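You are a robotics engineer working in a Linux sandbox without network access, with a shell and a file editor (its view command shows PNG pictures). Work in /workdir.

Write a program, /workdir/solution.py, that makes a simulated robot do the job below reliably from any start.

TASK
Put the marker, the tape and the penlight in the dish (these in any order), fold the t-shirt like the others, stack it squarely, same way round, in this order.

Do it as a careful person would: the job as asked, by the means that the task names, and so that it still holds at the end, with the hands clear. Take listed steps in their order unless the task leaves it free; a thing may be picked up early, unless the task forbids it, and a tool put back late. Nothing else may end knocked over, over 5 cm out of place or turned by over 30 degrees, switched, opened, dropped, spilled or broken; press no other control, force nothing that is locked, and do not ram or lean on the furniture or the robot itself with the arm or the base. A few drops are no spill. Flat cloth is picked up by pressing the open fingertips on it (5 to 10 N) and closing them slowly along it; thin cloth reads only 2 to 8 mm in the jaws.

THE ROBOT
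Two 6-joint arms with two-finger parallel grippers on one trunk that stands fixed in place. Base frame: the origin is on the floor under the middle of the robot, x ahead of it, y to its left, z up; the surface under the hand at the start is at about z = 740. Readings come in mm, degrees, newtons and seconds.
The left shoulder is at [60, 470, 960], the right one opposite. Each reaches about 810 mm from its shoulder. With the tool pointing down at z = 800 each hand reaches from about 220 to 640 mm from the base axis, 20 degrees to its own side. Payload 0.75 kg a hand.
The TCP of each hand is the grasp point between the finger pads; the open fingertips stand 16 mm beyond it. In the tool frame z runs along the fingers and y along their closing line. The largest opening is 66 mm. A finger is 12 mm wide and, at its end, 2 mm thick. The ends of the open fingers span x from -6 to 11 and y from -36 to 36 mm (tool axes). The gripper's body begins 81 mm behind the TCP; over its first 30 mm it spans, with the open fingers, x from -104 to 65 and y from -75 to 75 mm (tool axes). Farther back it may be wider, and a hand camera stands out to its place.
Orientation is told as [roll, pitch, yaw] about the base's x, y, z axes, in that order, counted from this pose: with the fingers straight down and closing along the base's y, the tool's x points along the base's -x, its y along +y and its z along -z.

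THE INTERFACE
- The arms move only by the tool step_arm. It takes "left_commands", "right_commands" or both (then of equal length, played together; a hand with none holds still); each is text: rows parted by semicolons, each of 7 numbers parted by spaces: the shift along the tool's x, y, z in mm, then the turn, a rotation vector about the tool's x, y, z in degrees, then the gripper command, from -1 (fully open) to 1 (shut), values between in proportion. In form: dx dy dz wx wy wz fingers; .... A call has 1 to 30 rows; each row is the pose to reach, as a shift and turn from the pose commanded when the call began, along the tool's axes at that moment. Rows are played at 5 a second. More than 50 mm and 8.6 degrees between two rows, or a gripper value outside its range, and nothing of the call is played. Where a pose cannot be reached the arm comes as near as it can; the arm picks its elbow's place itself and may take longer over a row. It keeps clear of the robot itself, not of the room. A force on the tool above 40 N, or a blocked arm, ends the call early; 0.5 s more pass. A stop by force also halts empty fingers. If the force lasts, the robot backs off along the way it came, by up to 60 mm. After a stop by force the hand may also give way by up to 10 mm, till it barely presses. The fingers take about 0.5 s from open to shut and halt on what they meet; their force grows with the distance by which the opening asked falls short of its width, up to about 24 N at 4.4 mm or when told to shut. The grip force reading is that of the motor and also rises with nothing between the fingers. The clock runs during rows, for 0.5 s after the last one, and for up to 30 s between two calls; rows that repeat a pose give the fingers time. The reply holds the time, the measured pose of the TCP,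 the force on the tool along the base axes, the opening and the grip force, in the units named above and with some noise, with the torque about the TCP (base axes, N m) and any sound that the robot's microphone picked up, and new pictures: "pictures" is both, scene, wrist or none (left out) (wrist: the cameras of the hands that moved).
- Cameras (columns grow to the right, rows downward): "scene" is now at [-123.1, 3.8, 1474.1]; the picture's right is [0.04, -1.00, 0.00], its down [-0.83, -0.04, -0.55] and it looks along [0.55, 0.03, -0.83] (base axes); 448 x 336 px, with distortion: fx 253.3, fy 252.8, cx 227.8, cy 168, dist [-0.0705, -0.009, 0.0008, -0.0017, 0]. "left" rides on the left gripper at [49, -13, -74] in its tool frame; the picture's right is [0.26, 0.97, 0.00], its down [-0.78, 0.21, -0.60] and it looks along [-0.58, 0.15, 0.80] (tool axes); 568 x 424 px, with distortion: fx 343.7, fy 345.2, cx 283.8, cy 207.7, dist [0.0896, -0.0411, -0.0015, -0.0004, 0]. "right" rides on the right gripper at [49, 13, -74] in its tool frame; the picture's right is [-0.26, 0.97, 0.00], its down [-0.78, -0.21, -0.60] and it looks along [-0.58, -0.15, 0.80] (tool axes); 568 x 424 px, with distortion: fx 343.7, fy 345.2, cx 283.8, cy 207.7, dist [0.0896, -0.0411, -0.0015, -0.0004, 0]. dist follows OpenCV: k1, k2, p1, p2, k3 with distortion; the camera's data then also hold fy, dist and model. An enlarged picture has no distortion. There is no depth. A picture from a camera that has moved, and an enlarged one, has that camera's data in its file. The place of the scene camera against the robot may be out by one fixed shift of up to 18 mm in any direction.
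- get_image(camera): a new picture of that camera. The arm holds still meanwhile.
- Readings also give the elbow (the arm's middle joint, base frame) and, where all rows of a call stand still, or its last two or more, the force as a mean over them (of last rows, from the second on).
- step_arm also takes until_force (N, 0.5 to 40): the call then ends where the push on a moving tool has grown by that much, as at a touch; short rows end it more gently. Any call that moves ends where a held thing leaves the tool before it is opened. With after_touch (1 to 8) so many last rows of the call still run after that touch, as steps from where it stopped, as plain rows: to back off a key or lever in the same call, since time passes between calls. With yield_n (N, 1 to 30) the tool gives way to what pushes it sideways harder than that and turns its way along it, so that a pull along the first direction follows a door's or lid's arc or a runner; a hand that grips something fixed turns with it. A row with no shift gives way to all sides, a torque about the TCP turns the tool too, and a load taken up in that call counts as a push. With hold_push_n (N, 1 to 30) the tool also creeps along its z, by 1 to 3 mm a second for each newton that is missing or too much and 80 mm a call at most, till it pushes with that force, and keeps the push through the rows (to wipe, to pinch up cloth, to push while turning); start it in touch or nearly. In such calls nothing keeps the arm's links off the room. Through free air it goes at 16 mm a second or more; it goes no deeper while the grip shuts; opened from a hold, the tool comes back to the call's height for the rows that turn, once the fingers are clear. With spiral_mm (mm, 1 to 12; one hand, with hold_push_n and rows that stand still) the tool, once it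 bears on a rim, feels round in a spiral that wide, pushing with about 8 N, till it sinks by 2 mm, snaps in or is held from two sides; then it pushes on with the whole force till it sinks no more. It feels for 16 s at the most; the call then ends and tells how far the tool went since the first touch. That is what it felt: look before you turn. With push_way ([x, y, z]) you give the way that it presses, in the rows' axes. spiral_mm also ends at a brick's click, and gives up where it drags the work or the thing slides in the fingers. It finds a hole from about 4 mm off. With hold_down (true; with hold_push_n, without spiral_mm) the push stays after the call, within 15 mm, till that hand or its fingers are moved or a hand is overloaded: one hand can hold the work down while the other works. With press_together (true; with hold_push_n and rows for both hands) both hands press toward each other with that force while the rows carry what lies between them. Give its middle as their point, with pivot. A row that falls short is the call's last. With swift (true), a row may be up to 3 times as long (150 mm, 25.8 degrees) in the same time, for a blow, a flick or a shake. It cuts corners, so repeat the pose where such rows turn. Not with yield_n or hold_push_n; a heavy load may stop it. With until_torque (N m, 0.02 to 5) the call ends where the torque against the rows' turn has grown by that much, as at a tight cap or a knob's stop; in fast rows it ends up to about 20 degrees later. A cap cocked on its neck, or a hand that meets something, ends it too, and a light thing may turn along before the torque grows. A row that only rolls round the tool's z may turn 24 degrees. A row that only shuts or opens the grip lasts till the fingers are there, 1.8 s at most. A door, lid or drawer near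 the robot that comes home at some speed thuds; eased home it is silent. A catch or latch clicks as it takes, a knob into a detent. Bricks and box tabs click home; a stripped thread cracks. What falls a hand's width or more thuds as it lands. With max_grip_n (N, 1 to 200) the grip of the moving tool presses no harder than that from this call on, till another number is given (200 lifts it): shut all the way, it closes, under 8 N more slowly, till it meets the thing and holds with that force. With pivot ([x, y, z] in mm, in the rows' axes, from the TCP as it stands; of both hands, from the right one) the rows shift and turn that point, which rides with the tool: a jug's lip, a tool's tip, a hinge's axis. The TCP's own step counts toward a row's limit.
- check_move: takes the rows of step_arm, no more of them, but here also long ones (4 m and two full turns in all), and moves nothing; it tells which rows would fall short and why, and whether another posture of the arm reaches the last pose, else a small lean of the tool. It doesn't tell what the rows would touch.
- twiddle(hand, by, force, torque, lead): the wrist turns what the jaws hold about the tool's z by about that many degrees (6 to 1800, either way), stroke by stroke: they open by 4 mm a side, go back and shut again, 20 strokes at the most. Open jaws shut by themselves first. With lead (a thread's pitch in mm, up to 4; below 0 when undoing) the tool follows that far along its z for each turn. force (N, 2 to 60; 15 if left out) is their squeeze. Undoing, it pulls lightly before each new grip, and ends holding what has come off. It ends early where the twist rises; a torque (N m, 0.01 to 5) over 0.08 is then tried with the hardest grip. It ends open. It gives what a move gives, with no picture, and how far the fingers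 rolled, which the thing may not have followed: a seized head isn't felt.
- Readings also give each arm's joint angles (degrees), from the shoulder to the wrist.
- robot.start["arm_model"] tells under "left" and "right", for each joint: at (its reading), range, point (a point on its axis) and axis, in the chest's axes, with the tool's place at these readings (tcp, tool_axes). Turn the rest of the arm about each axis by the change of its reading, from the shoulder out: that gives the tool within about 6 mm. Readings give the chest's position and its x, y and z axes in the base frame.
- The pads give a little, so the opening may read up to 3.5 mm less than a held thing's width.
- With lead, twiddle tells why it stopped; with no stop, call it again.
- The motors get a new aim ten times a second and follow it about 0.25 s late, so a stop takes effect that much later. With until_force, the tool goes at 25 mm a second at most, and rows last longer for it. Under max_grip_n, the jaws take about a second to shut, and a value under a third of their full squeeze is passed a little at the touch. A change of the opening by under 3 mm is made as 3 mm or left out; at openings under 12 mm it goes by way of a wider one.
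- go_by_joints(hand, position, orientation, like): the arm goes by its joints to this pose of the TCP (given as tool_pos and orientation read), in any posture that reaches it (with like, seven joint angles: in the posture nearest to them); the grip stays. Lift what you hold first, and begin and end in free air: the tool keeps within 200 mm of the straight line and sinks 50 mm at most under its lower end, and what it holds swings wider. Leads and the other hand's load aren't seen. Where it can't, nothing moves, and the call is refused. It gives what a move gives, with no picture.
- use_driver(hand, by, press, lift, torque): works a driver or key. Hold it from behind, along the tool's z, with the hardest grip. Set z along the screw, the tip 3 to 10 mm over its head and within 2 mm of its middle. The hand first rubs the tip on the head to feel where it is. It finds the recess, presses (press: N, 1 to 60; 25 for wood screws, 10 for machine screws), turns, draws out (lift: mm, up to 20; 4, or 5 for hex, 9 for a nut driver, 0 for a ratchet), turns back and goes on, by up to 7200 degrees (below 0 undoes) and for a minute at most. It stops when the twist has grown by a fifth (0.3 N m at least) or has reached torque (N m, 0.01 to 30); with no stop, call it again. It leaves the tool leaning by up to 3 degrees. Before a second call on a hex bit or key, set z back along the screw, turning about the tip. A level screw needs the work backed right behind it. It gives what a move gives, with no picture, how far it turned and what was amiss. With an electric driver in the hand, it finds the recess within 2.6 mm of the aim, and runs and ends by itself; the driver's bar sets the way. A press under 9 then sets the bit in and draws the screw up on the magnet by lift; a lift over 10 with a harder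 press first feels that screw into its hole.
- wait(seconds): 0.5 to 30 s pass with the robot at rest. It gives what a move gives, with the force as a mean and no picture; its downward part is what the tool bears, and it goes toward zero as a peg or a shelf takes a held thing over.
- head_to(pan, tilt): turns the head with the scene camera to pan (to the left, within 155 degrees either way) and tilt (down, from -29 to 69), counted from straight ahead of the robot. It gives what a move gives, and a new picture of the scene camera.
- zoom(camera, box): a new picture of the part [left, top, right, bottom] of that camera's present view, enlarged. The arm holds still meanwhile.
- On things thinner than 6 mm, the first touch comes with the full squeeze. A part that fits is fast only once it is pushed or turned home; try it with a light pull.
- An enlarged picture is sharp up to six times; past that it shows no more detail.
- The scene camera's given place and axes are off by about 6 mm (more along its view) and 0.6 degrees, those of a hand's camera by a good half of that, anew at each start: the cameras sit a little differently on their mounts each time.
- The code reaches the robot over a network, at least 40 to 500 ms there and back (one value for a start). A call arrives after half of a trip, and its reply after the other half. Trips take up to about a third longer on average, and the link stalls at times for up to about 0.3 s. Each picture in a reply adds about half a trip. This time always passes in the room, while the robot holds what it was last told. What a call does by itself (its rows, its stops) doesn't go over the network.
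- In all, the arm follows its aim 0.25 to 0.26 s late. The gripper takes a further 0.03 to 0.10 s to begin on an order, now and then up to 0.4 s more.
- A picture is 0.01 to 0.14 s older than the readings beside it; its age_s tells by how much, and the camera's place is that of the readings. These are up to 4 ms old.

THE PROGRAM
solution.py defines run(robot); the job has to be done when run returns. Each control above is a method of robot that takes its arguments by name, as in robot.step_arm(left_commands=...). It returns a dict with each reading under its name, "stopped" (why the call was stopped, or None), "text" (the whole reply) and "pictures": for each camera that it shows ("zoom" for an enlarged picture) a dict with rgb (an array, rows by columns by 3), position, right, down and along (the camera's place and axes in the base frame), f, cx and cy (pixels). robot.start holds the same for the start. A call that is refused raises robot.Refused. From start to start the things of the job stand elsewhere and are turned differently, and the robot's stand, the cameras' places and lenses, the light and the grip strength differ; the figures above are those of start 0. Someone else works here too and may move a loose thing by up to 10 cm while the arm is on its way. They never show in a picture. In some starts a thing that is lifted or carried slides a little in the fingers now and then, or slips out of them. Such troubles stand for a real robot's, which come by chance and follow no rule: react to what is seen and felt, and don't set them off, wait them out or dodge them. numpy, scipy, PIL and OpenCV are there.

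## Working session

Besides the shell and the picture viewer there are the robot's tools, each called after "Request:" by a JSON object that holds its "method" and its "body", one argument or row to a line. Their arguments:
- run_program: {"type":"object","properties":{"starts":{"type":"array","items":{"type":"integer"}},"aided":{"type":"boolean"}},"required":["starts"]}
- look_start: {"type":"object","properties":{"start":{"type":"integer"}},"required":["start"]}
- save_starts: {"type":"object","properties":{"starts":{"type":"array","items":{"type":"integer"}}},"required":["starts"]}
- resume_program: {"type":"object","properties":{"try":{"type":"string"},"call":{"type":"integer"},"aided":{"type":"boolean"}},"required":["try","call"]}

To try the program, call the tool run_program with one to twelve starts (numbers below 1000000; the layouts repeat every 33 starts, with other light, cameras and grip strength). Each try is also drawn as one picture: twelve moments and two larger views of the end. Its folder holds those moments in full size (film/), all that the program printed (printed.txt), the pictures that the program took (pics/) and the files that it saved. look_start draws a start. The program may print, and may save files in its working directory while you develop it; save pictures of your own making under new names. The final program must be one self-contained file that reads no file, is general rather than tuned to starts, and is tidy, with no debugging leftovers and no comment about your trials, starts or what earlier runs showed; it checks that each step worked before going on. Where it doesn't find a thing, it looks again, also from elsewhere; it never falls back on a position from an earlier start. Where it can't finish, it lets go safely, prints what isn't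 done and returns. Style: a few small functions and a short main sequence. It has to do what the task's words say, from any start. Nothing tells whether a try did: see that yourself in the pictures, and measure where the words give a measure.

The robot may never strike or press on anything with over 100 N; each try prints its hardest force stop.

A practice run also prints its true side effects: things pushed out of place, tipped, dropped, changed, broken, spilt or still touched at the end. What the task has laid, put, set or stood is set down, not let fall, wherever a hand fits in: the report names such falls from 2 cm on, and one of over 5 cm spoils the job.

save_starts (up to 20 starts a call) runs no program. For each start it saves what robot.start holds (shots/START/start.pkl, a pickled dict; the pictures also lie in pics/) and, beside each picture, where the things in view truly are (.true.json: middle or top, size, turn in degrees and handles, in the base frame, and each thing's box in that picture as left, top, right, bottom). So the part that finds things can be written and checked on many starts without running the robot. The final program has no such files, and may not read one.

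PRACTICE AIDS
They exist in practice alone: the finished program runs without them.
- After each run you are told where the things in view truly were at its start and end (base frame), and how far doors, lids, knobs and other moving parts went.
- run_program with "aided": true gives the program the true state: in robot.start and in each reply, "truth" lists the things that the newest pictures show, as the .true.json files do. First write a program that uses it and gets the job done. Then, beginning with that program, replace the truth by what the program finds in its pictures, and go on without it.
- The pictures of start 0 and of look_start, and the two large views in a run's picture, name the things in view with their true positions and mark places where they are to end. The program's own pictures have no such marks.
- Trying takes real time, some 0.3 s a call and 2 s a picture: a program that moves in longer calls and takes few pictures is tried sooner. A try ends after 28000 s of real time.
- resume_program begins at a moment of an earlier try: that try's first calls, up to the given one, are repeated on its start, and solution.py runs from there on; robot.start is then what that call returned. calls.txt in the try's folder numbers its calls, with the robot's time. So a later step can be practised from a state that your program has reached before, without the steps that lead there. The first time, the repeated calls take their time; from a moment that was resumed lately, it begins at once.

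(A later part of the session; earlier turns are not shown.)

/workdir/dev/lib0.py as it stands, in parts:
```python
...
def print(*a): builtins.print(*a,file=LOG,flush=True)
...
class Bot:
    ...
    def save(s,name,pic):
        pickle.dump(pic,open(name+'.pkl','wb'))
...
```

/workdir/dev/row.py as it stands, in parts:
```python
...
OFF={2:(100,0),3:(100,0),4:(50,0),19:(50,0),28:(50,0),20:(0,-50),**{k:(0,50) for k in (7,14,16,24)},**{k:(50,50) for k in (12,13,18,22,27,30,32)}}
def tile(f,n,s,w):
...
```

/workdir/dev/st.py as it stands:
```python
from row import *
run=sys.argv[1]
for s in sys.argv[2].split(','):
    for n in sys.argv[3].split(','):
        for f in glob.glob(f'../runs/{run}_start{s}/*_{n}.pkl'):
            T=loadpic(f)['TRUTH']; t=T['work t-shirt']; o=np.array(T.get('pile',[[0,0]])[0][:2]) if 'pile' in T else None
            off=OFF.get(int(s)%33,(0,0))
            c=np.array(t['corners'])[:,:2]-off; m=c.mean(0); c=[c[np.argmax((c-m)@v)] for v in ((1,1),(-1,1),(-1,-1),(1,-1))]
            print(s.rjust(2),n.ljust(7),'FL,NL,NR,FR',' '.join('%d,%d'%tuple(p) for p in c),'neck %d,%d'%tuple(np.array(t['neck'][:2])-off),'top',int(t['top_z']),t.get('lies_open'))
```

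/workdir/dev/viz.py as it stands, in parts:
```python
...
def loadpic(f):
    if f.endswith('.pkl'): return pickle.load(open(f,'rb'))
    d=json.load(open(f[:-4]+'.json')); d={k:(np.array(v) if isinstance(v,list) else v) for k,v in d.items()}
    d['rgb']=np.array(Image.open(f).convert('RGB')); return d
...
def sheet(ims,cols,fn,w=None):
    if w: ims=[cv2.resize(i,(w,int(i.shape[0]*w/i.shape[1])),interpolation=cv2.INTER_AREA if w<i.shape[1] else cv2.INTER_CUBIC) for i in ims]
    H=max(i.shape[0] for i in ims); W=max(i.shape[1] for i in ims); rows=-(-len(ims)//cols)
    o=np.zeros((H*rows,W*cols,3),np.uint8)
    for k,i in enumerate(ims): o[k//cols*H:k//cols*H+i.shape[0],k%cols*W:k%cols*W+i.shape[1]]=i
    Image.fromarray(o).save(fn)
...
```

View /workdir/dev/out/b.png

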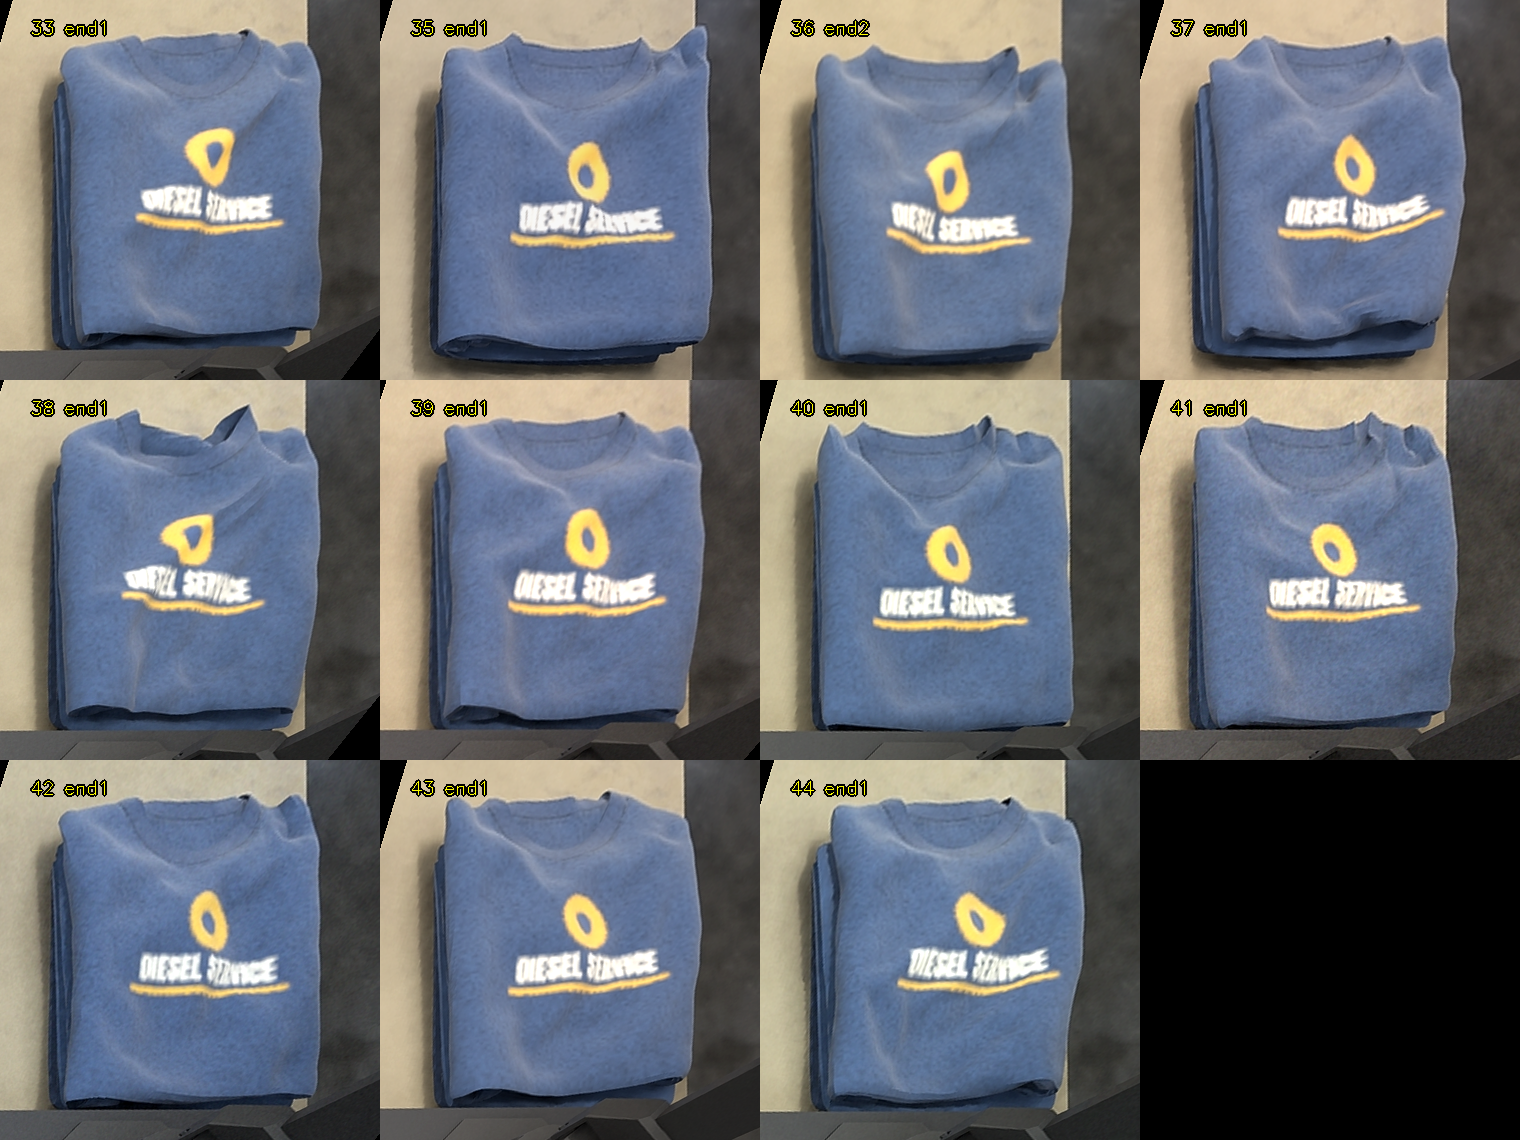

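```bash
cd /workdir/dev && for s in 33 34 35 36 37 38 39 40 41 42 43 44; do grep -E "\] pile \[|\] calib" ../runs/024_start$s/log.txt | cut -c8-60 | tr '\n' ' '; echo; done; sed -n '1,/items done/p' ../runs/024_start34/log.txt | grep -v STOP | cut -c1-220; ls ../runs/024_start34/pics | sed -n '20,40p'
```

```text
calib [ -4.  -17.3 -10.1  -0.2   0.1   0.9] [[-26.0,  pile [ 563. -586.] 0.3 [354. 279. 777.] 
calib [-19.7  -3.9   1.4   0.3   0.1   0.8] [[-1.0, 0 pile [ 547. -512.] 18.7 [384. 266. 778.] 
calib [ 2.2  8.8  1.7  0.1  0.2 -0.3] [[0.0, 1.0], [1 pile [ 662. -593.] -0.7 [362. 284. 777.] 
calib [  6.3 -18.1 -16.6  -0.2  -0.1   0.3] [[-2.0, 0 pile [ 654. -583.] -0.1 [352. 273. 775.] 
calib [ -5.3 -15.4  -4.4   0.1  -0.    0.1] [[-1.0, - pile [ 610. -586.] 0.1 [356. 276. 777.] 
calib [  8.2  -2.  -16.5  -0.1  -0.7  -0.3] [[-2.0, - pile [ 562. -586.] -0.3 [355. 280. 775.] 
calib [-13.4  13.8 -14.    0.2  -0.1  -0.3] [[-0.0, - pile [ 562. -589.] -0.4 [354. 280. 778.] 
calib [-10.8  -0.6  -2.6  -0.1   0.2  -0.1] [[1.0, 0. pile [ 560. -536.] -0.1 [351. 278. 776.] 
calib [ -2.1  -9.6 -12.5  -0.2  -0.3  -0.3] [[-2.0, - pile [ 562. -586.] -0.4 [353. 277. 776.] 
calib [-8.9 14.2 -2.3  0.1  0.1 -0.3] [[-0.0, -0.0],  pile [ 563. -587.] -0.0 [357. 282. 776.] 
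calib [-19.5 -19.   -7.1   0.   -0.1   0.5] [[-1.0, - pile [ 561. -585.] 0.4 [351. 275. 776.] 
calib [-0.8  0.9 -6.8 -0.  -0.  -0.1] [[0.0, -0.0], [ pile [ 560. -586.] 0.2 [357. 281. 776.] 
[   0] variant {'BLIND': 1}
[  25] calib [-19.7  -3.9   1.4   0.3   0.1   0.8] [[-1.0, 0.0], [-2.0, 2.0], [-4.0, -1.0], [1.0, 0.0], [-7.0, -2.0], [3.0, -1.0], [6.0, 6.0], [2.0, -0.0]]
[  38] pile top 777.7844963358132
[  42] pile [ 547. -512.] 18.7 [384. 266. 778.]
[  61] dish [308. 410.] -1 -1 [  0. 106.] [  1. 100.] [309.0, 410.0, 755.0]
[  73] from above left penlight Thing(centre=array([555.5402832 , 411.93737793]), yaw=178.25653839111328, height=19) [543.0, 386.0, 749.0]
[  89] from above left tape None [462.0, -349.0, 753.0]
[ 100] from above right tape Thing(centre=array([ 466.33334351, -355.76940918]), yaw=87.31181335449219, height=26) [462.0, -349.0, 753.0]
[ 114] from above left marker None [333.0, -344.0, 751.0]
[ 124] from above right marker Thing(centre=array([ 336.05160522, -357.39859009]), yaw=30.295984268188477, height=20) [333.0, -344.0, 751.0]
[ 136]  wrist sees None
[ 136] pick left penlight [556. 412.] 178 (array([540., 386.]), 178, 19) {'centre': [543.0, 386.0, 749.0], 'yaw': -2.0}
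[ 140]  wrist sees Thing(centre=array([545.89611816, 391.79040527]), yaw=177.7301025390625, height=19)
[ 140] pick left penlight [540. 386.] 178 (array([541., 386.]), 178, 19) {'centre': [543.0, 386.0, 749.0], 'yaw': -2.0}
[ 147]  jaws [ 0.1  2.5 -0. ]
[ 147]  aside [0. 0.] [-0.1  0.9  0.6]
[ 149]  down (0, 1.0) [0.  0.8 0.1]
[ 151]  lifted False 0.0
[ 160]  wrist sees Thing(centre=array([633.06536865, 431.77487183]), yaw=6.0568037033081055, height=19)
[ 160] pick left penlight [541. 386.] 178 (array([628., 425.]), 6, 19) {'centre': [629.0, 424.0, 749.0], 'yaw': 6.0}
[ 165]  wrist sees Thing(centre=array([631.98223877, 430.19549561]), yaw=6.526369094848633, height=19)
[ 165] pick left penlight [628. 425.] 186 (array([627., 425.]), 6, 19) {'centre': [629.0, 424.0, 749.0], 'yaw': 6.0}
[ 174]  jaws [-0.3  3.  -0. ]
[ 174]  aside [ 0.2 -1.4] [-0.9 -1.9 -1.2]
[ 178]  down (0, -2.0) [-1.2 -0.4  2.6]
[ 182]  lifted True 29.1
[ 187]  set [278. 448.] -1 [187.9 -20.2  36.1] 0.0
[ 199]  wrist sees Thing(centre=array([546.30499268, 428.99536133]), yaw=174.15455627441406, height=19)
[ 199] pick left penlight [540. 425.] 174 (array([535., 422.]), 174, 19) {'centre': [542.0, 424.0, 749.0], 'yaw': -6.0}
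[ 205]  jaws [ 0.2  2.5 -0. ]
[ 205]  aside [0.2 2.5] [ 1.   0.7 -1. ]
[ 206]  down (0, 1.0) [-0.1 -1.7 -0. ]
[ 211]  likeness 0 False
[ 211]  lifted True 29.1
[ 224]  set [278. 448.] -1 [0.8 0.2 3.5] 29.1
[ 240]  wrist sees Thing(centre=array([ 462.58300781, -354.65505981]), yaw=87.11270904541016, height=26)
[ 240] pick right tape [ 466. -356.] 87 (array([ 462., -349.]), 83, 26) {'centre': [462.0, -349.0, 753.0], 'yaw': -96.0}
[ 249]  jaws [ 2.  -0.3 -0. ]
[ 249]  aside [ 0.4 -0. ] [ 0.3 -1.6 -0.9]
[ 252]  down (0, 4.5) [ 0.3 -0.1 -0.2]
[ 259]  lifted True 52.1
[ 291]  set [413.  -2.] 107 [-2.2 -1.4  2.5] 52.1
[ 403]  wrist sees Thing(centre=array([411.06738281,   7.25356293]), yaw=108.7325611114502, height=26)
[ 403] pick left tape [412.   3.] 110 (array([407.,   2.]), 109, 26) {'centre': [407.0, 1.0, 756.0], 'yaw': -71.0}
[ 409]  jaws [0.7 0.2 0. ]
[ 409]  aside [3.3 1.2] [ 0.3 -0.2 -1.3]
[ 425]  down (0, 4.5) [-0.1  0.9 -0.3]
[ 462]  likeness 5563 0.98
[ 462]  lifted True 51.2
[ 476]  set [363. 419.] -1 [-5.2  1.7  1.4] 51.2
[ 489]  wrist sees None
[ 489] pick right marker [ 336. -357.] 30 (array([ 332., -345.]), 28, 20) {'centre': [333.0, -344.0, 751.0], 'yaw': 27.0}
[ 496]  jaws [ 0.7 -1.3 -0. ]
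[ 496]  aside [ 0.3 -0.6] [-1.9  0.6  0. ]
[ 500]  down (0, 1.5) [-1.6 -0.6 -0.7]
[ 503]  lifted True 16.2
[ 517]  set [413.  -2.] 107 [ 0.1 -0.9  1.7] 16.2
[ 556]  wrist sees None
[ 556] pick left marker [413.   3.] 105 (array([410.,   2.]), 105, 20) {'centre': [412.0, 4.0, 755.0], 'yaw': 104.0}
[ 564]  jaws [0.7 0.2 0. ]
[ 564]  aside [4.6 1.2] [0.4 0.4 0.5]
[ 569]  jaws [1.  0.2 0. ]
[ 569]  aside [-0. -0.] [-0.4 -1.7  0.3]
[ 574]  down (0, 1.5) [1.  0.6 0.4]
[ 605]  likeness 5257 0.99
[ 605]  lifted True 16.5
[ 620]  set [304. 372.] -1 [-1.2  0.4  0.5] 16.5
[ 632] items done 286.4 [[-34, -5, 0, 92, 0, 93, -34], [-37, -5, 0, 93, 2, 93, -36]]
011_zoom.png
014_zoom.json
014_zoom.png
015_zoom.json
015_zoom.png
017_zoom.json
017_zoom.png
024_zoom.json
024_zoom.png
027_zoom.json
027_zoom.png
033_zoom.json
033_zoom.png
036_zoom.json
036_zoom.png
038_zoom.json
038_zoom.png
039_zoom.json
039_zoom.png
043_zoom.json
043_zoom.png
```

```bash
cd /workdir/dev && sed -n 1,22p ../runs/024_start34/calls.txt | tr '\n' '|'; cat > lp.py <<'E'
import json,numpy as np,cv2,os,glob
from PIL import Image
def loadG(path='/workdir/solution.py'):
    src=open(path).read(); cwd=os.getcwd(); os.makedirs('/tmp/mock',exist_ok=True); os.chdir('/tmp/mock'); G={}; exec(src,G); os.chdir(cwd); return G
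def pic(f):
    j=json.load(open(f[:-4]+'.json')); j={k:(np.array(v,float) if isinstance(v,list) and k in('position','right','down','along') else v) for k,v in j.items()}
    j['rgb']=np.array(Image.open(f).convert('RGB')); return j
E
python3 - <<'E'
from lp import *
G=loadG(); p=pic('../runs/024_start34/pics/015_zoom.png'); print({k:v for k,v in p.items() if k!='rgb'},p['rgb'].shape)
im=p['rgb'].copy(); cv2.drawContours(im,G['coloured'](p,'cloth'),-1,(255,0,0),1)
Image.fromarray(im).save('out/b.png')
E
```

```text
1 1.2 s head_to|2 4.5 s step_arm|3 4.9 s zoom|4 5.4 s zoom|5 8.3 s step_arm|6 8.7 s zoom|7 9.2 s zoom|8 11.7 s step_arm|9 12.0 s zoom|10 12.6 s zoom|11 15.1 s step_arm|12 15.4 s zoom|13 16.0 s zoom|14 19.5 s step_arm|15 19.9 s zoom|16 22.3 s step_arm|17 25.7 s step_arm|18 28.1 s step_arm|19 29.4 s step_arm|20 29.8 s zoom|21 33.3 s step_arm|22 33.7 s zoom|{'position': array([-115.7,  -12.9, 1483.7]), 'right': array([-0.1393, -0.9903,  0.    ]), 'down': array([-0.7594,  0.1068, -0.6418]), 'along': array([ 0.6356, -0.0894, -0.7669]), 'f': 2315.2, 'cx': -121.1, 'cy': 206.3, 'age_s': 0.027} (333, 448, 3)
```

View /workdir/dev/out/b.png

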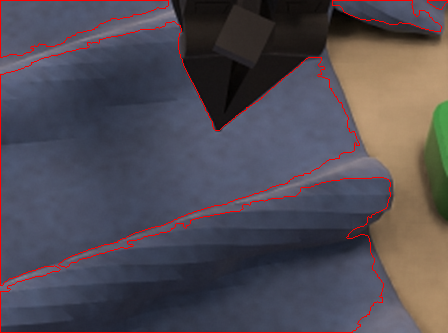

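```bash
cd /workdir/dev && python3 - <<'E'
from lp import *
G=loadG(); ims=[]
for f in ['017_zoom','001_scene']:
    p=pic(f'../runs/024_start34/pics/{f}.png'); print(p['rgb'].shape)
    im=p['rgb'].copy(); cv2.drawContours(im,G['coloured'](p,'cloth'),-1,(255,0,0),1)
    ims.append(cv2.resize(im,(int(im.shape[1]*500/im.shape[0]),500)))
Image.fromarray(np.hstack(ims)).save('out/b.png')
E
```

```text
(333, 448, 3)
(336, 448, 3)
```

View /workdir/dev/out/b.png

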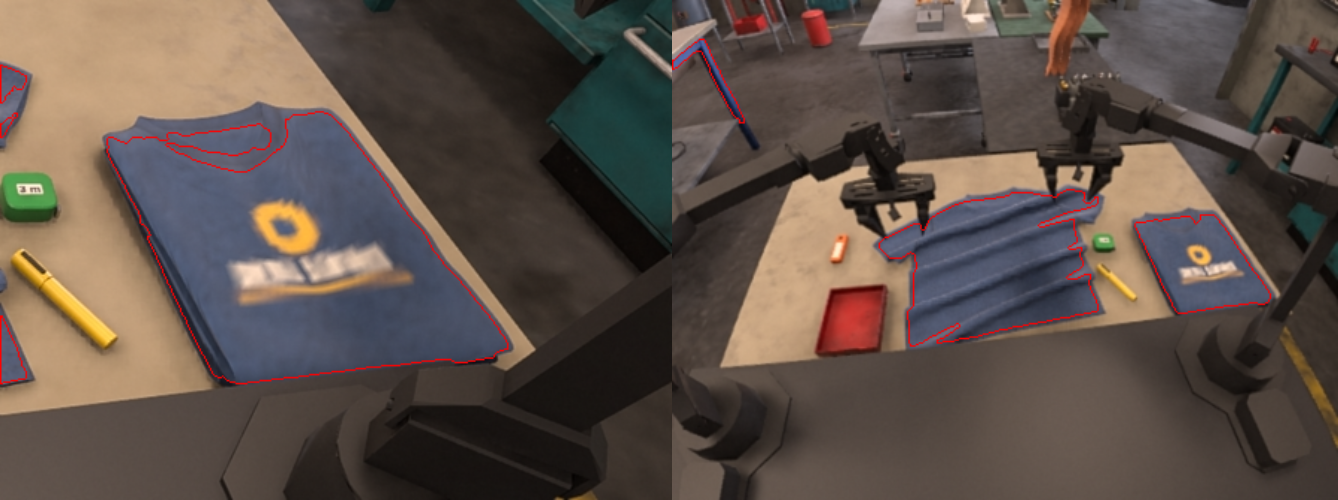

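Request:
{"method": "save_starts", "body": {
  "starts": [1000,1001,1002,1003,1004,1005,1006,1007,1008,1009,1010,1011,1012,1013,1014,1015,1016,1017,1018,1019]
}}

```text
shots/1000: start.pkl, pics/000_scene.true.json, pics/000_right.true.json, pics/000_left.true.json
shots/1001: start.pkl, pics/000_scene.true.json, pics/000_right.true.json, pics/000_left.true.json
shots/1002: start.pkl, pics/000_scene.true.json, pics/000_right.true.json, pics/000_left.true.json
shots/1003: start.pkl, pics/000_scene.true.json, pics/000_right.true.json, pics/000_left.true.json
shots/1004: start.pkl, pics/000_scene.true.json, pics/000_right.true.json, pics/000_left.true.json
shots/1005: start.pkl, pics/000_scene.true.json, pics/000_right.true.json, pics/000_left.true.json
shots/1006: start.pkl, pics/000_scene.true.json, pics/000_right.true.json, pics/000_left.true.json
shots/1007: start.pkl, pics/000_scene.true.json, pics/000_right.true.json, pics/000_left.true.json
shots/1008: start.pkl, pics/000_scene.true.json, pics/000_right.true.json, pics/000_left.true.json
shots/1009: start.pkl, pics/000_scene.true.json, pics/000_right.true.json, pics/000_left.true.json
shots/1010: start.pkl, pics/000_scene.true.json, pics/000_right.true.json, pics/000_left.true.json
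shots/1011: start.pkl, pics/000_scene.true.json, pics/000_right.true.json, pics/000_left.true.json
shots/1012: start.pkl, pics/000_scene.true.json, pics/000_right.true.json, pics/000_left.true.json
shots/1013: start.pkl, pics/000_scene.true.json, pics/000_right.true.json, pics/000_left.true.json
shots/1014: start.pkl, pics/000_scene.true.json, pics/000_right.true.json, pics/000_left.true.json
shots/1015: start.pkl, pics/000_scene.true.json, pics/000_right.true.json, pics/000_left.true.json
shots/1016: start.pkl, pics/000_scene.true.json, pics/000_right.true.json, pics/000_left.true.json
shots/1017: start.pkl, pics/000_scene.true.json, pics/000_right.true.json, pics/000_left.true.json
shots/1018: start.pkl, pics/000_scene.true.json, pics/000_right.true.json, pics/000_left.true.json
shots/1019: start.pkl, pics/000_scene.true.json, pics/000_right.true.json, pics/000_left.true.json
```

Request:
{"method": "save_starts", "body": {
  "starts": [1020,1021,1022,1023,1024,1025,1026,1027,1028,1029,1030,1031,1032,1033,1034,1035,1036,1037,1038,1039]
}}

```text
shots/1020: start.pkl, pics/000_scene.true.json, pics/000_right.true.json, pics/000_left.true.json
shots/1021: start.pkl, pics/000_scene.true.json, pics/000_right.true.json, pics/000_left.true.json
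shots/1022: start.pkl, pics/000_scene.true.json, pics/000_right.true.json, pics/000_left.true.json
shots/1023: start.pkl, pics/000_scene.true.json, pics/000_right.true.json, pics/000_left.true.json
shots/1024: start.pkl, pics/000_scene.true.json, pics/000_right.true.json, pics/000_left.true.json
shots/1025: start.pkl, pics/000_scene.true.json, pics/000_right.true.json, pics/000_left.true.json
shots/1026: start.pkl, pics/000_scene.true.json, pics/000_right.true.json, pics/000_left.true.json
shots/1027: start.pkl, pics/000_scene.true.json, pics/000_right.true.json, pics/000_left.true.json
shots/1028: start.pkl, pics/000_scene.true.json, pics/000_right.true.json, pics/000_left.true.json
shots/1029: start.pkl, pics/000_scene.true.json, pics/000_right.true.json, pics/000_left.true.json
shots/1030: start.pkl, pics/000_scene.true.json, pics/000_right.true.json, pics/000_left.true.json
shots/1031: start.pkl, pics/000_scene.true.json, pics/000_right.true.json, pics/000_left.true.json
shots/1032: start.pkl, pics/000_scene.true.json, pics/000_right.true.json, pics/000_left.true.json
shots/1033: start.pkl, pics/000_scene.true.json, pics/000_right.true.json, pics/000_left.true.json
shots/1034: start.pkl, pics/000_scene.true.json, pics/000_right.true.json, pics/000_left.true.json
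shots/1035: start.pkl, pics/000_scene.true.json, pics/000_right.true.json, pics/000_left.true.json
shots/1036: start.pkl, pics/000_scene.true.json, pics/000_right.true.json, pics/000_left.true.json
shots/1037: start.pkl, pics/000_scene.true.json, pics/000_right.true.json, pics/000_left.true.json
shots/1038: start.pkl, pics/000_scene.true.json, pics/000_right.true.json, pics/000_left.true.json
shots/1039: start.pkl, pics/000_scene.true.json, pics/000_right.true.json, pics/000_left.true.json
```

Request:
{"method": "save_starts", "body": {
  "starts": [1040,1041,1042,1043,1044,1045,1046,1047,1048,1049,1050,1051,1052,1053,1054,1055,1056,1057,1058,1059]
}}

```text
shots/1040: start.pkl, pics/000_scene.true.json, pics/000_right.true.json, pics/000_left.true.json
shots/1041: start.pkl, pics/000_scene.true.json, pics/000_right.true.json, pics/000_left.true.json
shots/1042: start.pkl, pics/000_scene.true.json, pics/000_right.true.json, pics/000_left.true.json
shots/1043: start.pkl, pics/000_scene.true.json, pics/000_right.true.json, pics/000_left.true.json
shots/1044: start.pkl, pics/000_scene.true.json, pics/000_right.true.json, pics/000_left.true.json
shots/1045: start.pkl, pics/000_scene.true.json, pics/000_right.true.json, pics/000_left.true.json
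shots/1046: start.pkl, pics/000_scene.true.json, pics/000_right.true.json, pics/000_left.true.json
shots/1047: start.pkl, pics/000_scene.true.json, pics/000_right.true.json, pics/000_left.true.json
shots/1048: start.pkl, pics/000_scene.true.json, pics/000_right.true.json, pics/000_left.true.json
shots/1049: start.pkl, pics/000_scene.true.json, pics/000_right.true.json, pics/000_left.true.json
shots/1050: start.pkl, pics/000_scene.true.json, pics/000_right.true.json, pics/000_left.true.json
shots/1051: start.pkl, pics/000_scene.true.json, pics/000_right.true.json, pics/000_left.true.json
shots/1052: start.pkl, pics/000_scene.true.json, pics/000_right.true.json, pics/000_left.true.json
shots/1053: start.pkl, pics/000_scene.true.json, pics/000_right.true.json, pics/000_left.true.json
shots/1054: start.pkl, pics/000_scene.true.json, pics/000_right.true.json, pics/000_left.true.json
shots/1055: start.pkl, pics/000_scene.true.json, pics/000_right.true.json, pics/000_left.true.json
shots/1056: start.pkl, pics/000_scene.true.json, pics/000_right.true.json, pics/000_left.true.json
shots/1057: start.pkl, pics/000_scene.true.json, pics/000_right.true.json, pics/000_left.true.json
shots/1058: start.pkl, pics/000_scene.true.json, pics/000_right.true.json, pics/000_left.true.json
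shots/1059: start.pkl, pics/000_scene.true.json, pics/000_right.true.json, pics/000_left.true.json
```

Request:
{"method": "save_starts", "body": {
  "starts": [1060,1061,1062,1063,1064,1065,1066,1067,1068,1069,1070,1071,1072,1073,1074,1075,1076,1077,1078,1079]
}}

```text
shots/1060: start.pkl, pics/000_scene.true.json, pics/000_right.true.json, pics/000_left.true.json
shots/1061: start.pkl, pics/000_scene.true.json, pics/000_right.true.json, pics/000_left.true.json
shots/1062: start.pkl, pics/000_scene.true.json, pics/000_right.true.json, pics/000_left.true.json
shots/1063: start.pkl, pics/000_scene.true.json, pics/000_right.true.json, pics/000_left.true.json
shots/1064: start.pkl, pics/000_scene.true.json, pics/000_right.true.json, pics/000_left.true.json
shots/1065: start.pkl, pics/000_scene.true.json, pics/000_right.true.json, pics/000_left.true.json
shots/1066: start.pkl, pics/000_scene.true.json, pics/000_right.true.json, pics/000_left.true.json
shots/1067: start.pkl, pics/000_scene.true.json, pics/000_right.true.json, pics/000_left.true.json
shots/1068: start.pkl, pics/000_scene.true.json, pics/000_right.true.json, pics/000_left.true.json
shots/1069: start.pkl, pics/000_scene.true.json, pics/000_right.true.json, pics/000_left.true.json
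shots/1070: start.pkl, pics/000_scene.true.json, pics/000_right.true.json, pics/000_left.true.json
shots/1071: start.pkl, pics/000_scene.true.json, pics/000_right.true.json, pics/000_left.true.json
shots/1072: start.pkl, pics/000_scene.true.json, pics/000_right.true.json, pics/000_left.true.json
shots/1073: start.pkl, pics/000_scene.true.json, pics/000_right.true.json, pics/000_left.true.json
shots/1074: start.pkl, pics/000_scene.true.json, pics/000_right.true.json, pics/000_left.true.json
shots/1075: start.pkl, pics/000_scene.true.json, pics/000_right.true.json, pics/000_left.true.json
shots/1076: start.pkl, pics/000_scene.true.json, pics/000_right.true.json, pics/000_left.true.json
shots/1077: start.pkl, pics/000_scene.true.json, pics/000_right.true.json, pics/000_left.true.json
shots/1078: start.pkl, pics/000_scene.true.json, pics/000_right.true.json, pics/000_left.true.json
shots/1079: start.pkl, pics/000_scene.true.json, pics/000_right.true.json, pics/000_left.true.json
```

Request:
{"method": "save_starts", "body": {
  "starts": [1080,1081,1082,1083,1084,1085,1086,1087,1088,1089,1090,1091,1092,1093,1094,1095,1096,1097,1098,1099]
}}

```text
shots/1080: start.pkl, pics/000_scene.true.json, pics/000_right.true.json, pics/000_left.true.json
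shots/1081: start.pkl, pics/000_scene.true.json, pics/000_right.true.json, pics/000_left.true.json
shots/1082: start.pkl, pics/000_scene.true.json, pics/000_right.true.json, pics/000_left.true.json
shots/1083: start.pkl, pics/000_scene.true.json, pics/000_right.true.json, pics/000_left.true.json
shots/1084: start.pkl, pics/000_scene.true.json, pics/000_right.true.json, pics/000_left.true.json
shots/1085: start.pkl, pics/000_scene.true.json, pics/000_right.true.json, pics/000_left.true.json
shots/1086: start.pkl, pics/000_scene.true.json, pics/000_right.true.json, pics/000_left.true.json
shots/1087: start.pkl, pics/000_scene.true.json, pics/000_right.true.json, pics/000_left.true.json
shots/1088: start.pkl, pics/000_scene.true.json, pics/000_right.true.json, pics/000_left.true.json
shots/1089: start.pkl, pics/000_scene.true.json, pics/000_right.true.json, pics/000_left.true.json
shots/1090: start.pkl, pics/000_scene.true.json, pics/000_right.true.json, pics/000_left.true.json
shots/1091: start.pkl, pics/000_scene.true.json, pics/000_right.true.json, pics/000_left.true.json
shots/1092: start.pkl, pics/000_scene.true.json, pics/000_right.true.json, pics/000_left.true.json
shots/1093: start.pkl, pics/000_scene.true.json, pics/000_right.true.json, pics/000_left.true.json
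shots/1094: start.pkl, pics/000_scene.true.json, pics/000_right.true.json, pics/000_left.true.json
shots/1095: start.pkl, pics/000_scene.true.json, pics/000_right.true.json, pics/000_left.true.json
shots/1096: start.pkl, pics/000_scene.true.json, pics/000_right.true.json, pics/000_left.true.json
shots/1097: start.pkl, pics/000_scene.true.json, pics/000_right.true.json, pics/000_left.true.json
shots/1098: start.pkl, pics/000_scene.true.json, pics/000_right.true.json, pics/000_left.true.json
shots/1099: start.pkl, pics/000_scene.true.json, pics/000_right.true.json, pics/000_left.true.json
```

```bash
cd /workdir/dev && cat > col.py <<'E'
from lp import *
import pickle
from row import OFF
G=loadG()
def distproj(p,pts):
    o=pts-np.array(p['position']); c=np.stack([o@np.array(p[k]) for k in('right','down','along')],-1).reshape(-1,3)
    K=np.array([[p['f'],0,p['cx']],[0,p.get('fy',p['f']),p['cy']],[0,0,1]])
    ok=(c[:,2]>30)&(abs(c[:,0]/c[:,2])<1.1)&(abs(c[:,1]/c[:,2])<.9)
    uv=cv2.projectPoints(c,np.zeros(3),np.zeros(3),K,np.array(p.get('dist',[0]*5),float))[0][:,0]
    h,w=p['rgb'].shape[:2]; ok&=(uv[:,0]>0)&(uv[:,0]<w-1)&(uv[:,1]>0)&(uv[:,1]<h-1)
    return p['rgb'][uv[ok,1].round().astype(int),uv[ok,0].round().astype(int)].astype(float)
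def table_colour(p):
    c=distproj(p,G['grid'](np.arange(300,850,6.),np.arange(-650,600,6.),740))
    if len(c)<300: return None,None
    warm=c[:,0]/(c[:,2]+1); v=c.sum(1)
    t=c[(warm>1.03)&(v>0.6*np.percentile(v,97))]; b=c[(warm<0.9)&(v>100)]
    return (np.median(t,0) if len(t)>100 else None),(np.median(b,0) if len(b)>100 else None)
if __name__=='__main__':
  R={}
  for f in sorted(glob.glob('/workdir/shots/*/start.pkl')):
    s=int(f.split('/')[-2]); st=pickle.load(open(f,'rb'))
    for cam,p in st['pictures'].items():
        t,b=table_colour(p)
        if t is not None and b is not None: R.setdefault(cam,[]).append([s,*t,*b])
  np.set_printoptions(precision=2,suppress=True,linewidth=160)
  for cam,A in R.items():
    A=np.array(A); t,b=A[:,1:4],A[:,4:7]; print(cam,len(A),'table',np.median(t,0),'cloth',np.median(b,0))
    P=lambda x:np.percentile(x,[0,3,25,50,75,97,100])
    for n,x in dict(tG=t[:,1],tRB=t[:,0]/t[:,2],tGB=t[:,1]/t[:,2],cRB=b[:,0]/b[:,2],cGB=b[:,1]/b[:,2],nRB=b[:,0]/b[:,2]/(t[:,0]/t[:,2]),nGB=b[:,1]/b[:,2]/(t[:,1]/t[:,2]),nV=b[:,1]/t[:,1]).items(): print('  ',n,P(x), 'extremes',A[np.argsort(x)[[0,1,-2,-1]],0].astype(int))
    print('  34:',A[A[:,0]==34])
E
python3 col.py
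```

```text
scene 145 table [189. 173. 145.] cloth [ 80.  95. 125.]
   tG [139.   156.32 166.   173.   179.   188.68 195.  ] extremes [  14 1046 1044 1075]
   tRB [1.15 1.2  1.26 1.29 1.34 1.43 1.54] extremes [1061   10   31   34]
   tGB [1.13 1.14 1.17 1.19 1.21 1.24 1.27] extremes [  42 1036 1030   34]
   cRB [0.56 0.58 0.61 0.63 0.65 0.69 0.76] extremes [1061   10   31   34]
   cGB [0.72 0.73 0.75 0.76 0.77 0.79 0.81] extremes [1036 1080 1030   34]
   nRB [0.47 0.48 0.48 0.49 0.49 0.49 0.5 ] extremes [  14 1002 1044 1024]
   nGB [0.63 0.63 0.64 0.64 0.64 0.65 0.65] extremes [  14 1060 1044 1073]
   nV [0.52 0.54 0.55 0.55 0.56 0.57 0.58] extremes [1084 1082 1091   10]
  34: [[ 34. 195. 161. 127.  81.  87. 107.]]
right 145 table [189. 174. 146.] cloth [ 79.  96. 127.]
   tG [143.   151.   165.   174.   185.   203.68 254.  ] extremes [  17 1064   18    0]
   tRB [1.14 1.19 1.25 1.29 1.32 1.44 1.48] extremes [  39   15 1007 1073]
   tGB [1.11 1.14 1.17 1.19 1.2  1.24 1.27] extremes [1056   39 1073 1022]
   cRB [0.54 0.57 0.6  0.62 0.63 0.7  0.72] extremes [  39   15 1007 1073]
   cGB [0.7  0.72 0.74 0.75 0.76 0.79 0.8 ] extremes [1056   39 1073 1022]
   nRB [0.44 0.47 0.48 0.48 0.48 0.49 0.56] extremes [1017 1055   24    0]
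   nGB [0.61 0.63 0.63 0.63 0.64 0.64 0.66] extremes [1017 1055 1096    0]
   nV [0.5  0.52 0.54 0.55 0.56 0.58 0.6 ] extremes [   0   38 1088 1017]
  34: [[ 34. 199. 178. 149.  84.  99. 131.]]
left 139 table [191. 174. 148.] cloth [ 76.   93.5 126. ]
   tG [103.   146.14 163.   174.   184.5  205.88 234.  ] extremes [1073   13    3   33]
   tRB [1.05 1.19 1.26 1.29 1.32 1.38 1.43] extremes [1004   39 1066 1042]
   tGB [1.09 1.14 1.17 1.18 1.2  1.23 1.24] extremes [1004 1019   44 1071]
   cRB [0.5  0.56 0.59 0.61 0.63 0.67 0.68] extremes [1004   39 1071 1042]
   cGB [0.69 0.72 0.74 0.75 0.76 0.78 0.79] extremes [1004 1019 1071   44]
   nRB [0.44 0.46 0.47 0.47 0.48 0.48 0.49] extremes [1073 1058   33   22]
   nGB [0.61 0.62 0.63 0.63 0.63 0.64 0.64] extremes [1073   16 1008 1053]
   nV [0.47 0.5  0.52 0.54 0.55 0.58 0.6 ] extremes [1000 1067   17   30]
  34: [[ 34. 172. 153. 129.  68.  81. 108.]]
```

```bash
cd /workdir/dev && python3 - <<'E'
from col import *
from viz import loadpic
np.set_printoptions(precision=2,suppress=True,linewidth=200)
def tc(p):
    c=G['sampled'](p,G['grid'](np.arange(300,850,6.),np.arange(-700,600,6.),740)).reshape(-1,3).astype(float)
    v=c.sum(1); c=c[(v>0)]; v=c.sum(1)
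    t=c[(c[:,0]>1.03*c[:,2])&(c[:,0]<1.7*c[:,2])&(v>0.6*np.percentile(v,97))&(c.max(1)<250)]
    return '%.2f/%3d/%d'%(np.median(t[:,0]/t[:,2]),np.median(t[:,1]),len(t)//100) if len(t)>50 else '-'
for s in (33,34,35,39,40,42):
    st=pickle.load(open(f'/workdir/shots/{s}/start.pkl','rb')); d=f'../runs/024_start{s}/'
    g=lambda n,k=0:(lambda f:tc(loadpic(f[k])) if f else None)(sorted(glob.glob(d+'*_'+n+'.pkl')))
    print(s,'scene',tc(st['pictures']['scene']),g('init'),g('pick_tape'),g('in_tape'),g('dragged'),'| right',tc(st['pictures']['right']),g('hand_tape'),g('hand_marker'),g('wpile0'),g('wpile1'),g('wpile0',-1),'| left',tc(st['pictures']['left']),g('hand_penlight'))
E
```

```text
33 scene 1.30/158/83 1.30/158/91 1.33/146/9 1.30/148/10 1.31/159/53 | right 1.25/192/35 1.27/162/2 1.28/170/6 1.28/180/4 1.26/177/14 1.27/179/3 | left 1.30/222/12 1.28/211/3
34 scene 1.54/160/89 1.54/162/97 1.58/145/10 1.54/149/7 None | right 1.33/178/31 1.35/133/2 1.36/144/5 None None None | left 1.33/154/40 1.32/162/12
35 scene 1.26/187/71 1.26/189/75 1.28/165/13 1.26/173/15 1.27/191/43 | right 1.39/184/18 1.35/179/6 1.41/168/8 1.40/184/4 1.39/187/17 1.41/167/3 | left 1.24/180/20 1.23/185/12
39 scene 1.33/161/91 1.34/156/94 1.36/141/10 1.34/146/8 1.34/156/57 | right 1.14/166/29 1.16/116/1 1.16/156/6 1.16/179/3 1.15/165/17 1.16/169/3 | left 1.12/176/41 1.13/132/2
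40 scene 1.27/160/87 1.27/163/91 1.30/137/10 1.27/150/5 1.27/164/59 | right 1.28/173/38 1.31/132/3 1.32/148/5 1.32/155/7 1.29/160/13 1.31/143/7 | left 1.31/169/39 1.31/153/7
42 scene 1.18/168/93 1.18/170/93 1.20/154/10 1.18/159/9 1.19/170/56 | right 1.27/188/34 1.29/151/2 1.30/162/6 1.30/184/4 1.29/183/13 1.31/174/3 | left 1.32/151/33 1.31/153/13
```

```bash
cd /workdir/dev && grep -E "\] (half|flap|dragged|end)" ../runs/024_start38/log.txt | grep -oE "(half|flap|dragged|end.) |'nec': [^]]*\]" | tr '\n' ' '; echo; python3 st.py 024 33,35,36,37,38,39,40,41,42,43,44 end1,end2; python3 - <<'E'
from row import *
d='../runs/024_start38/'
ims=[tile(glob.glob(d+'*_'+n+'.pkl')[0],n,38,400) for n in ('half','flap','dragged')]
for k in (1,2): 
    for n in ('wpile0',): ims.append(tile(sorted(glob.glob(d+'*_'+n+'.pkl'))[k],n,38,400))
ims.append(tile(sorted(glob.glob(d+'*_wpile1.pkl'))[2],n,38,400))
sheet(ims,3,'out/b.png')
E
```

```text
half  'nec': [564.0, -65.0, 742.0] flap  'nec': [560.0, -66.0, 742.0] dragged  'nec': [563.0, -321.0, 742.0] end1  'nec': [516.0, -576.0, 781.0] 
33 end1    FL,NL,NR,FR 555,-452 207,-453 213,-719 561,-725 neck 568,-594 top 816 0.29
35 end1    FL,NL,NR,FR 546,-443 206,-438 205,-725 554,-718 neck 556,-600 top 818 0.31
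36 end2    FL,NL,NR,FR 542,-440 190,-459 207,-713 536,-715 neck 548,-583 top 824 0.29
37 end1    FL,NL,NR,FR 537,-451 208,-462 227,-708 562,-717 neck 558,-597 top 827 0.28
38 end1    FL,NL,NR,FR 558,-460 214,-444 214,-705 552,-718 neck 516,-576 top 823 0.28
39 end1    FL,NL,NR,FR 549,-444 215,-445 214,-708 551,-725 neck 561,-585 top 817 0.29
40 end1    FL,NL,NR,FR 546,-443 202,-441 204,-718 542,-704 neck 551,-569 top 815 0.29
41 end1    FL,NL,NR,FR 549,-437 195,-459 218,-721 553,-703 neck 556,-580 top 817 0.29
42 end1    FL,NL,NR,FR 555,-451 206,-442 209,-723 562,-717 neck 565,-595 top 815 0.29
43 end1    FL,NL,NR,FR 552,-442 210,-448 224,-710 559,-720 neck 568,-580 top 818 0.29
44 end1    FL,NL,NR,FR 555,-457 212,-450 215,-702 562,-719 neck 566,-600 top 826 0.28
```

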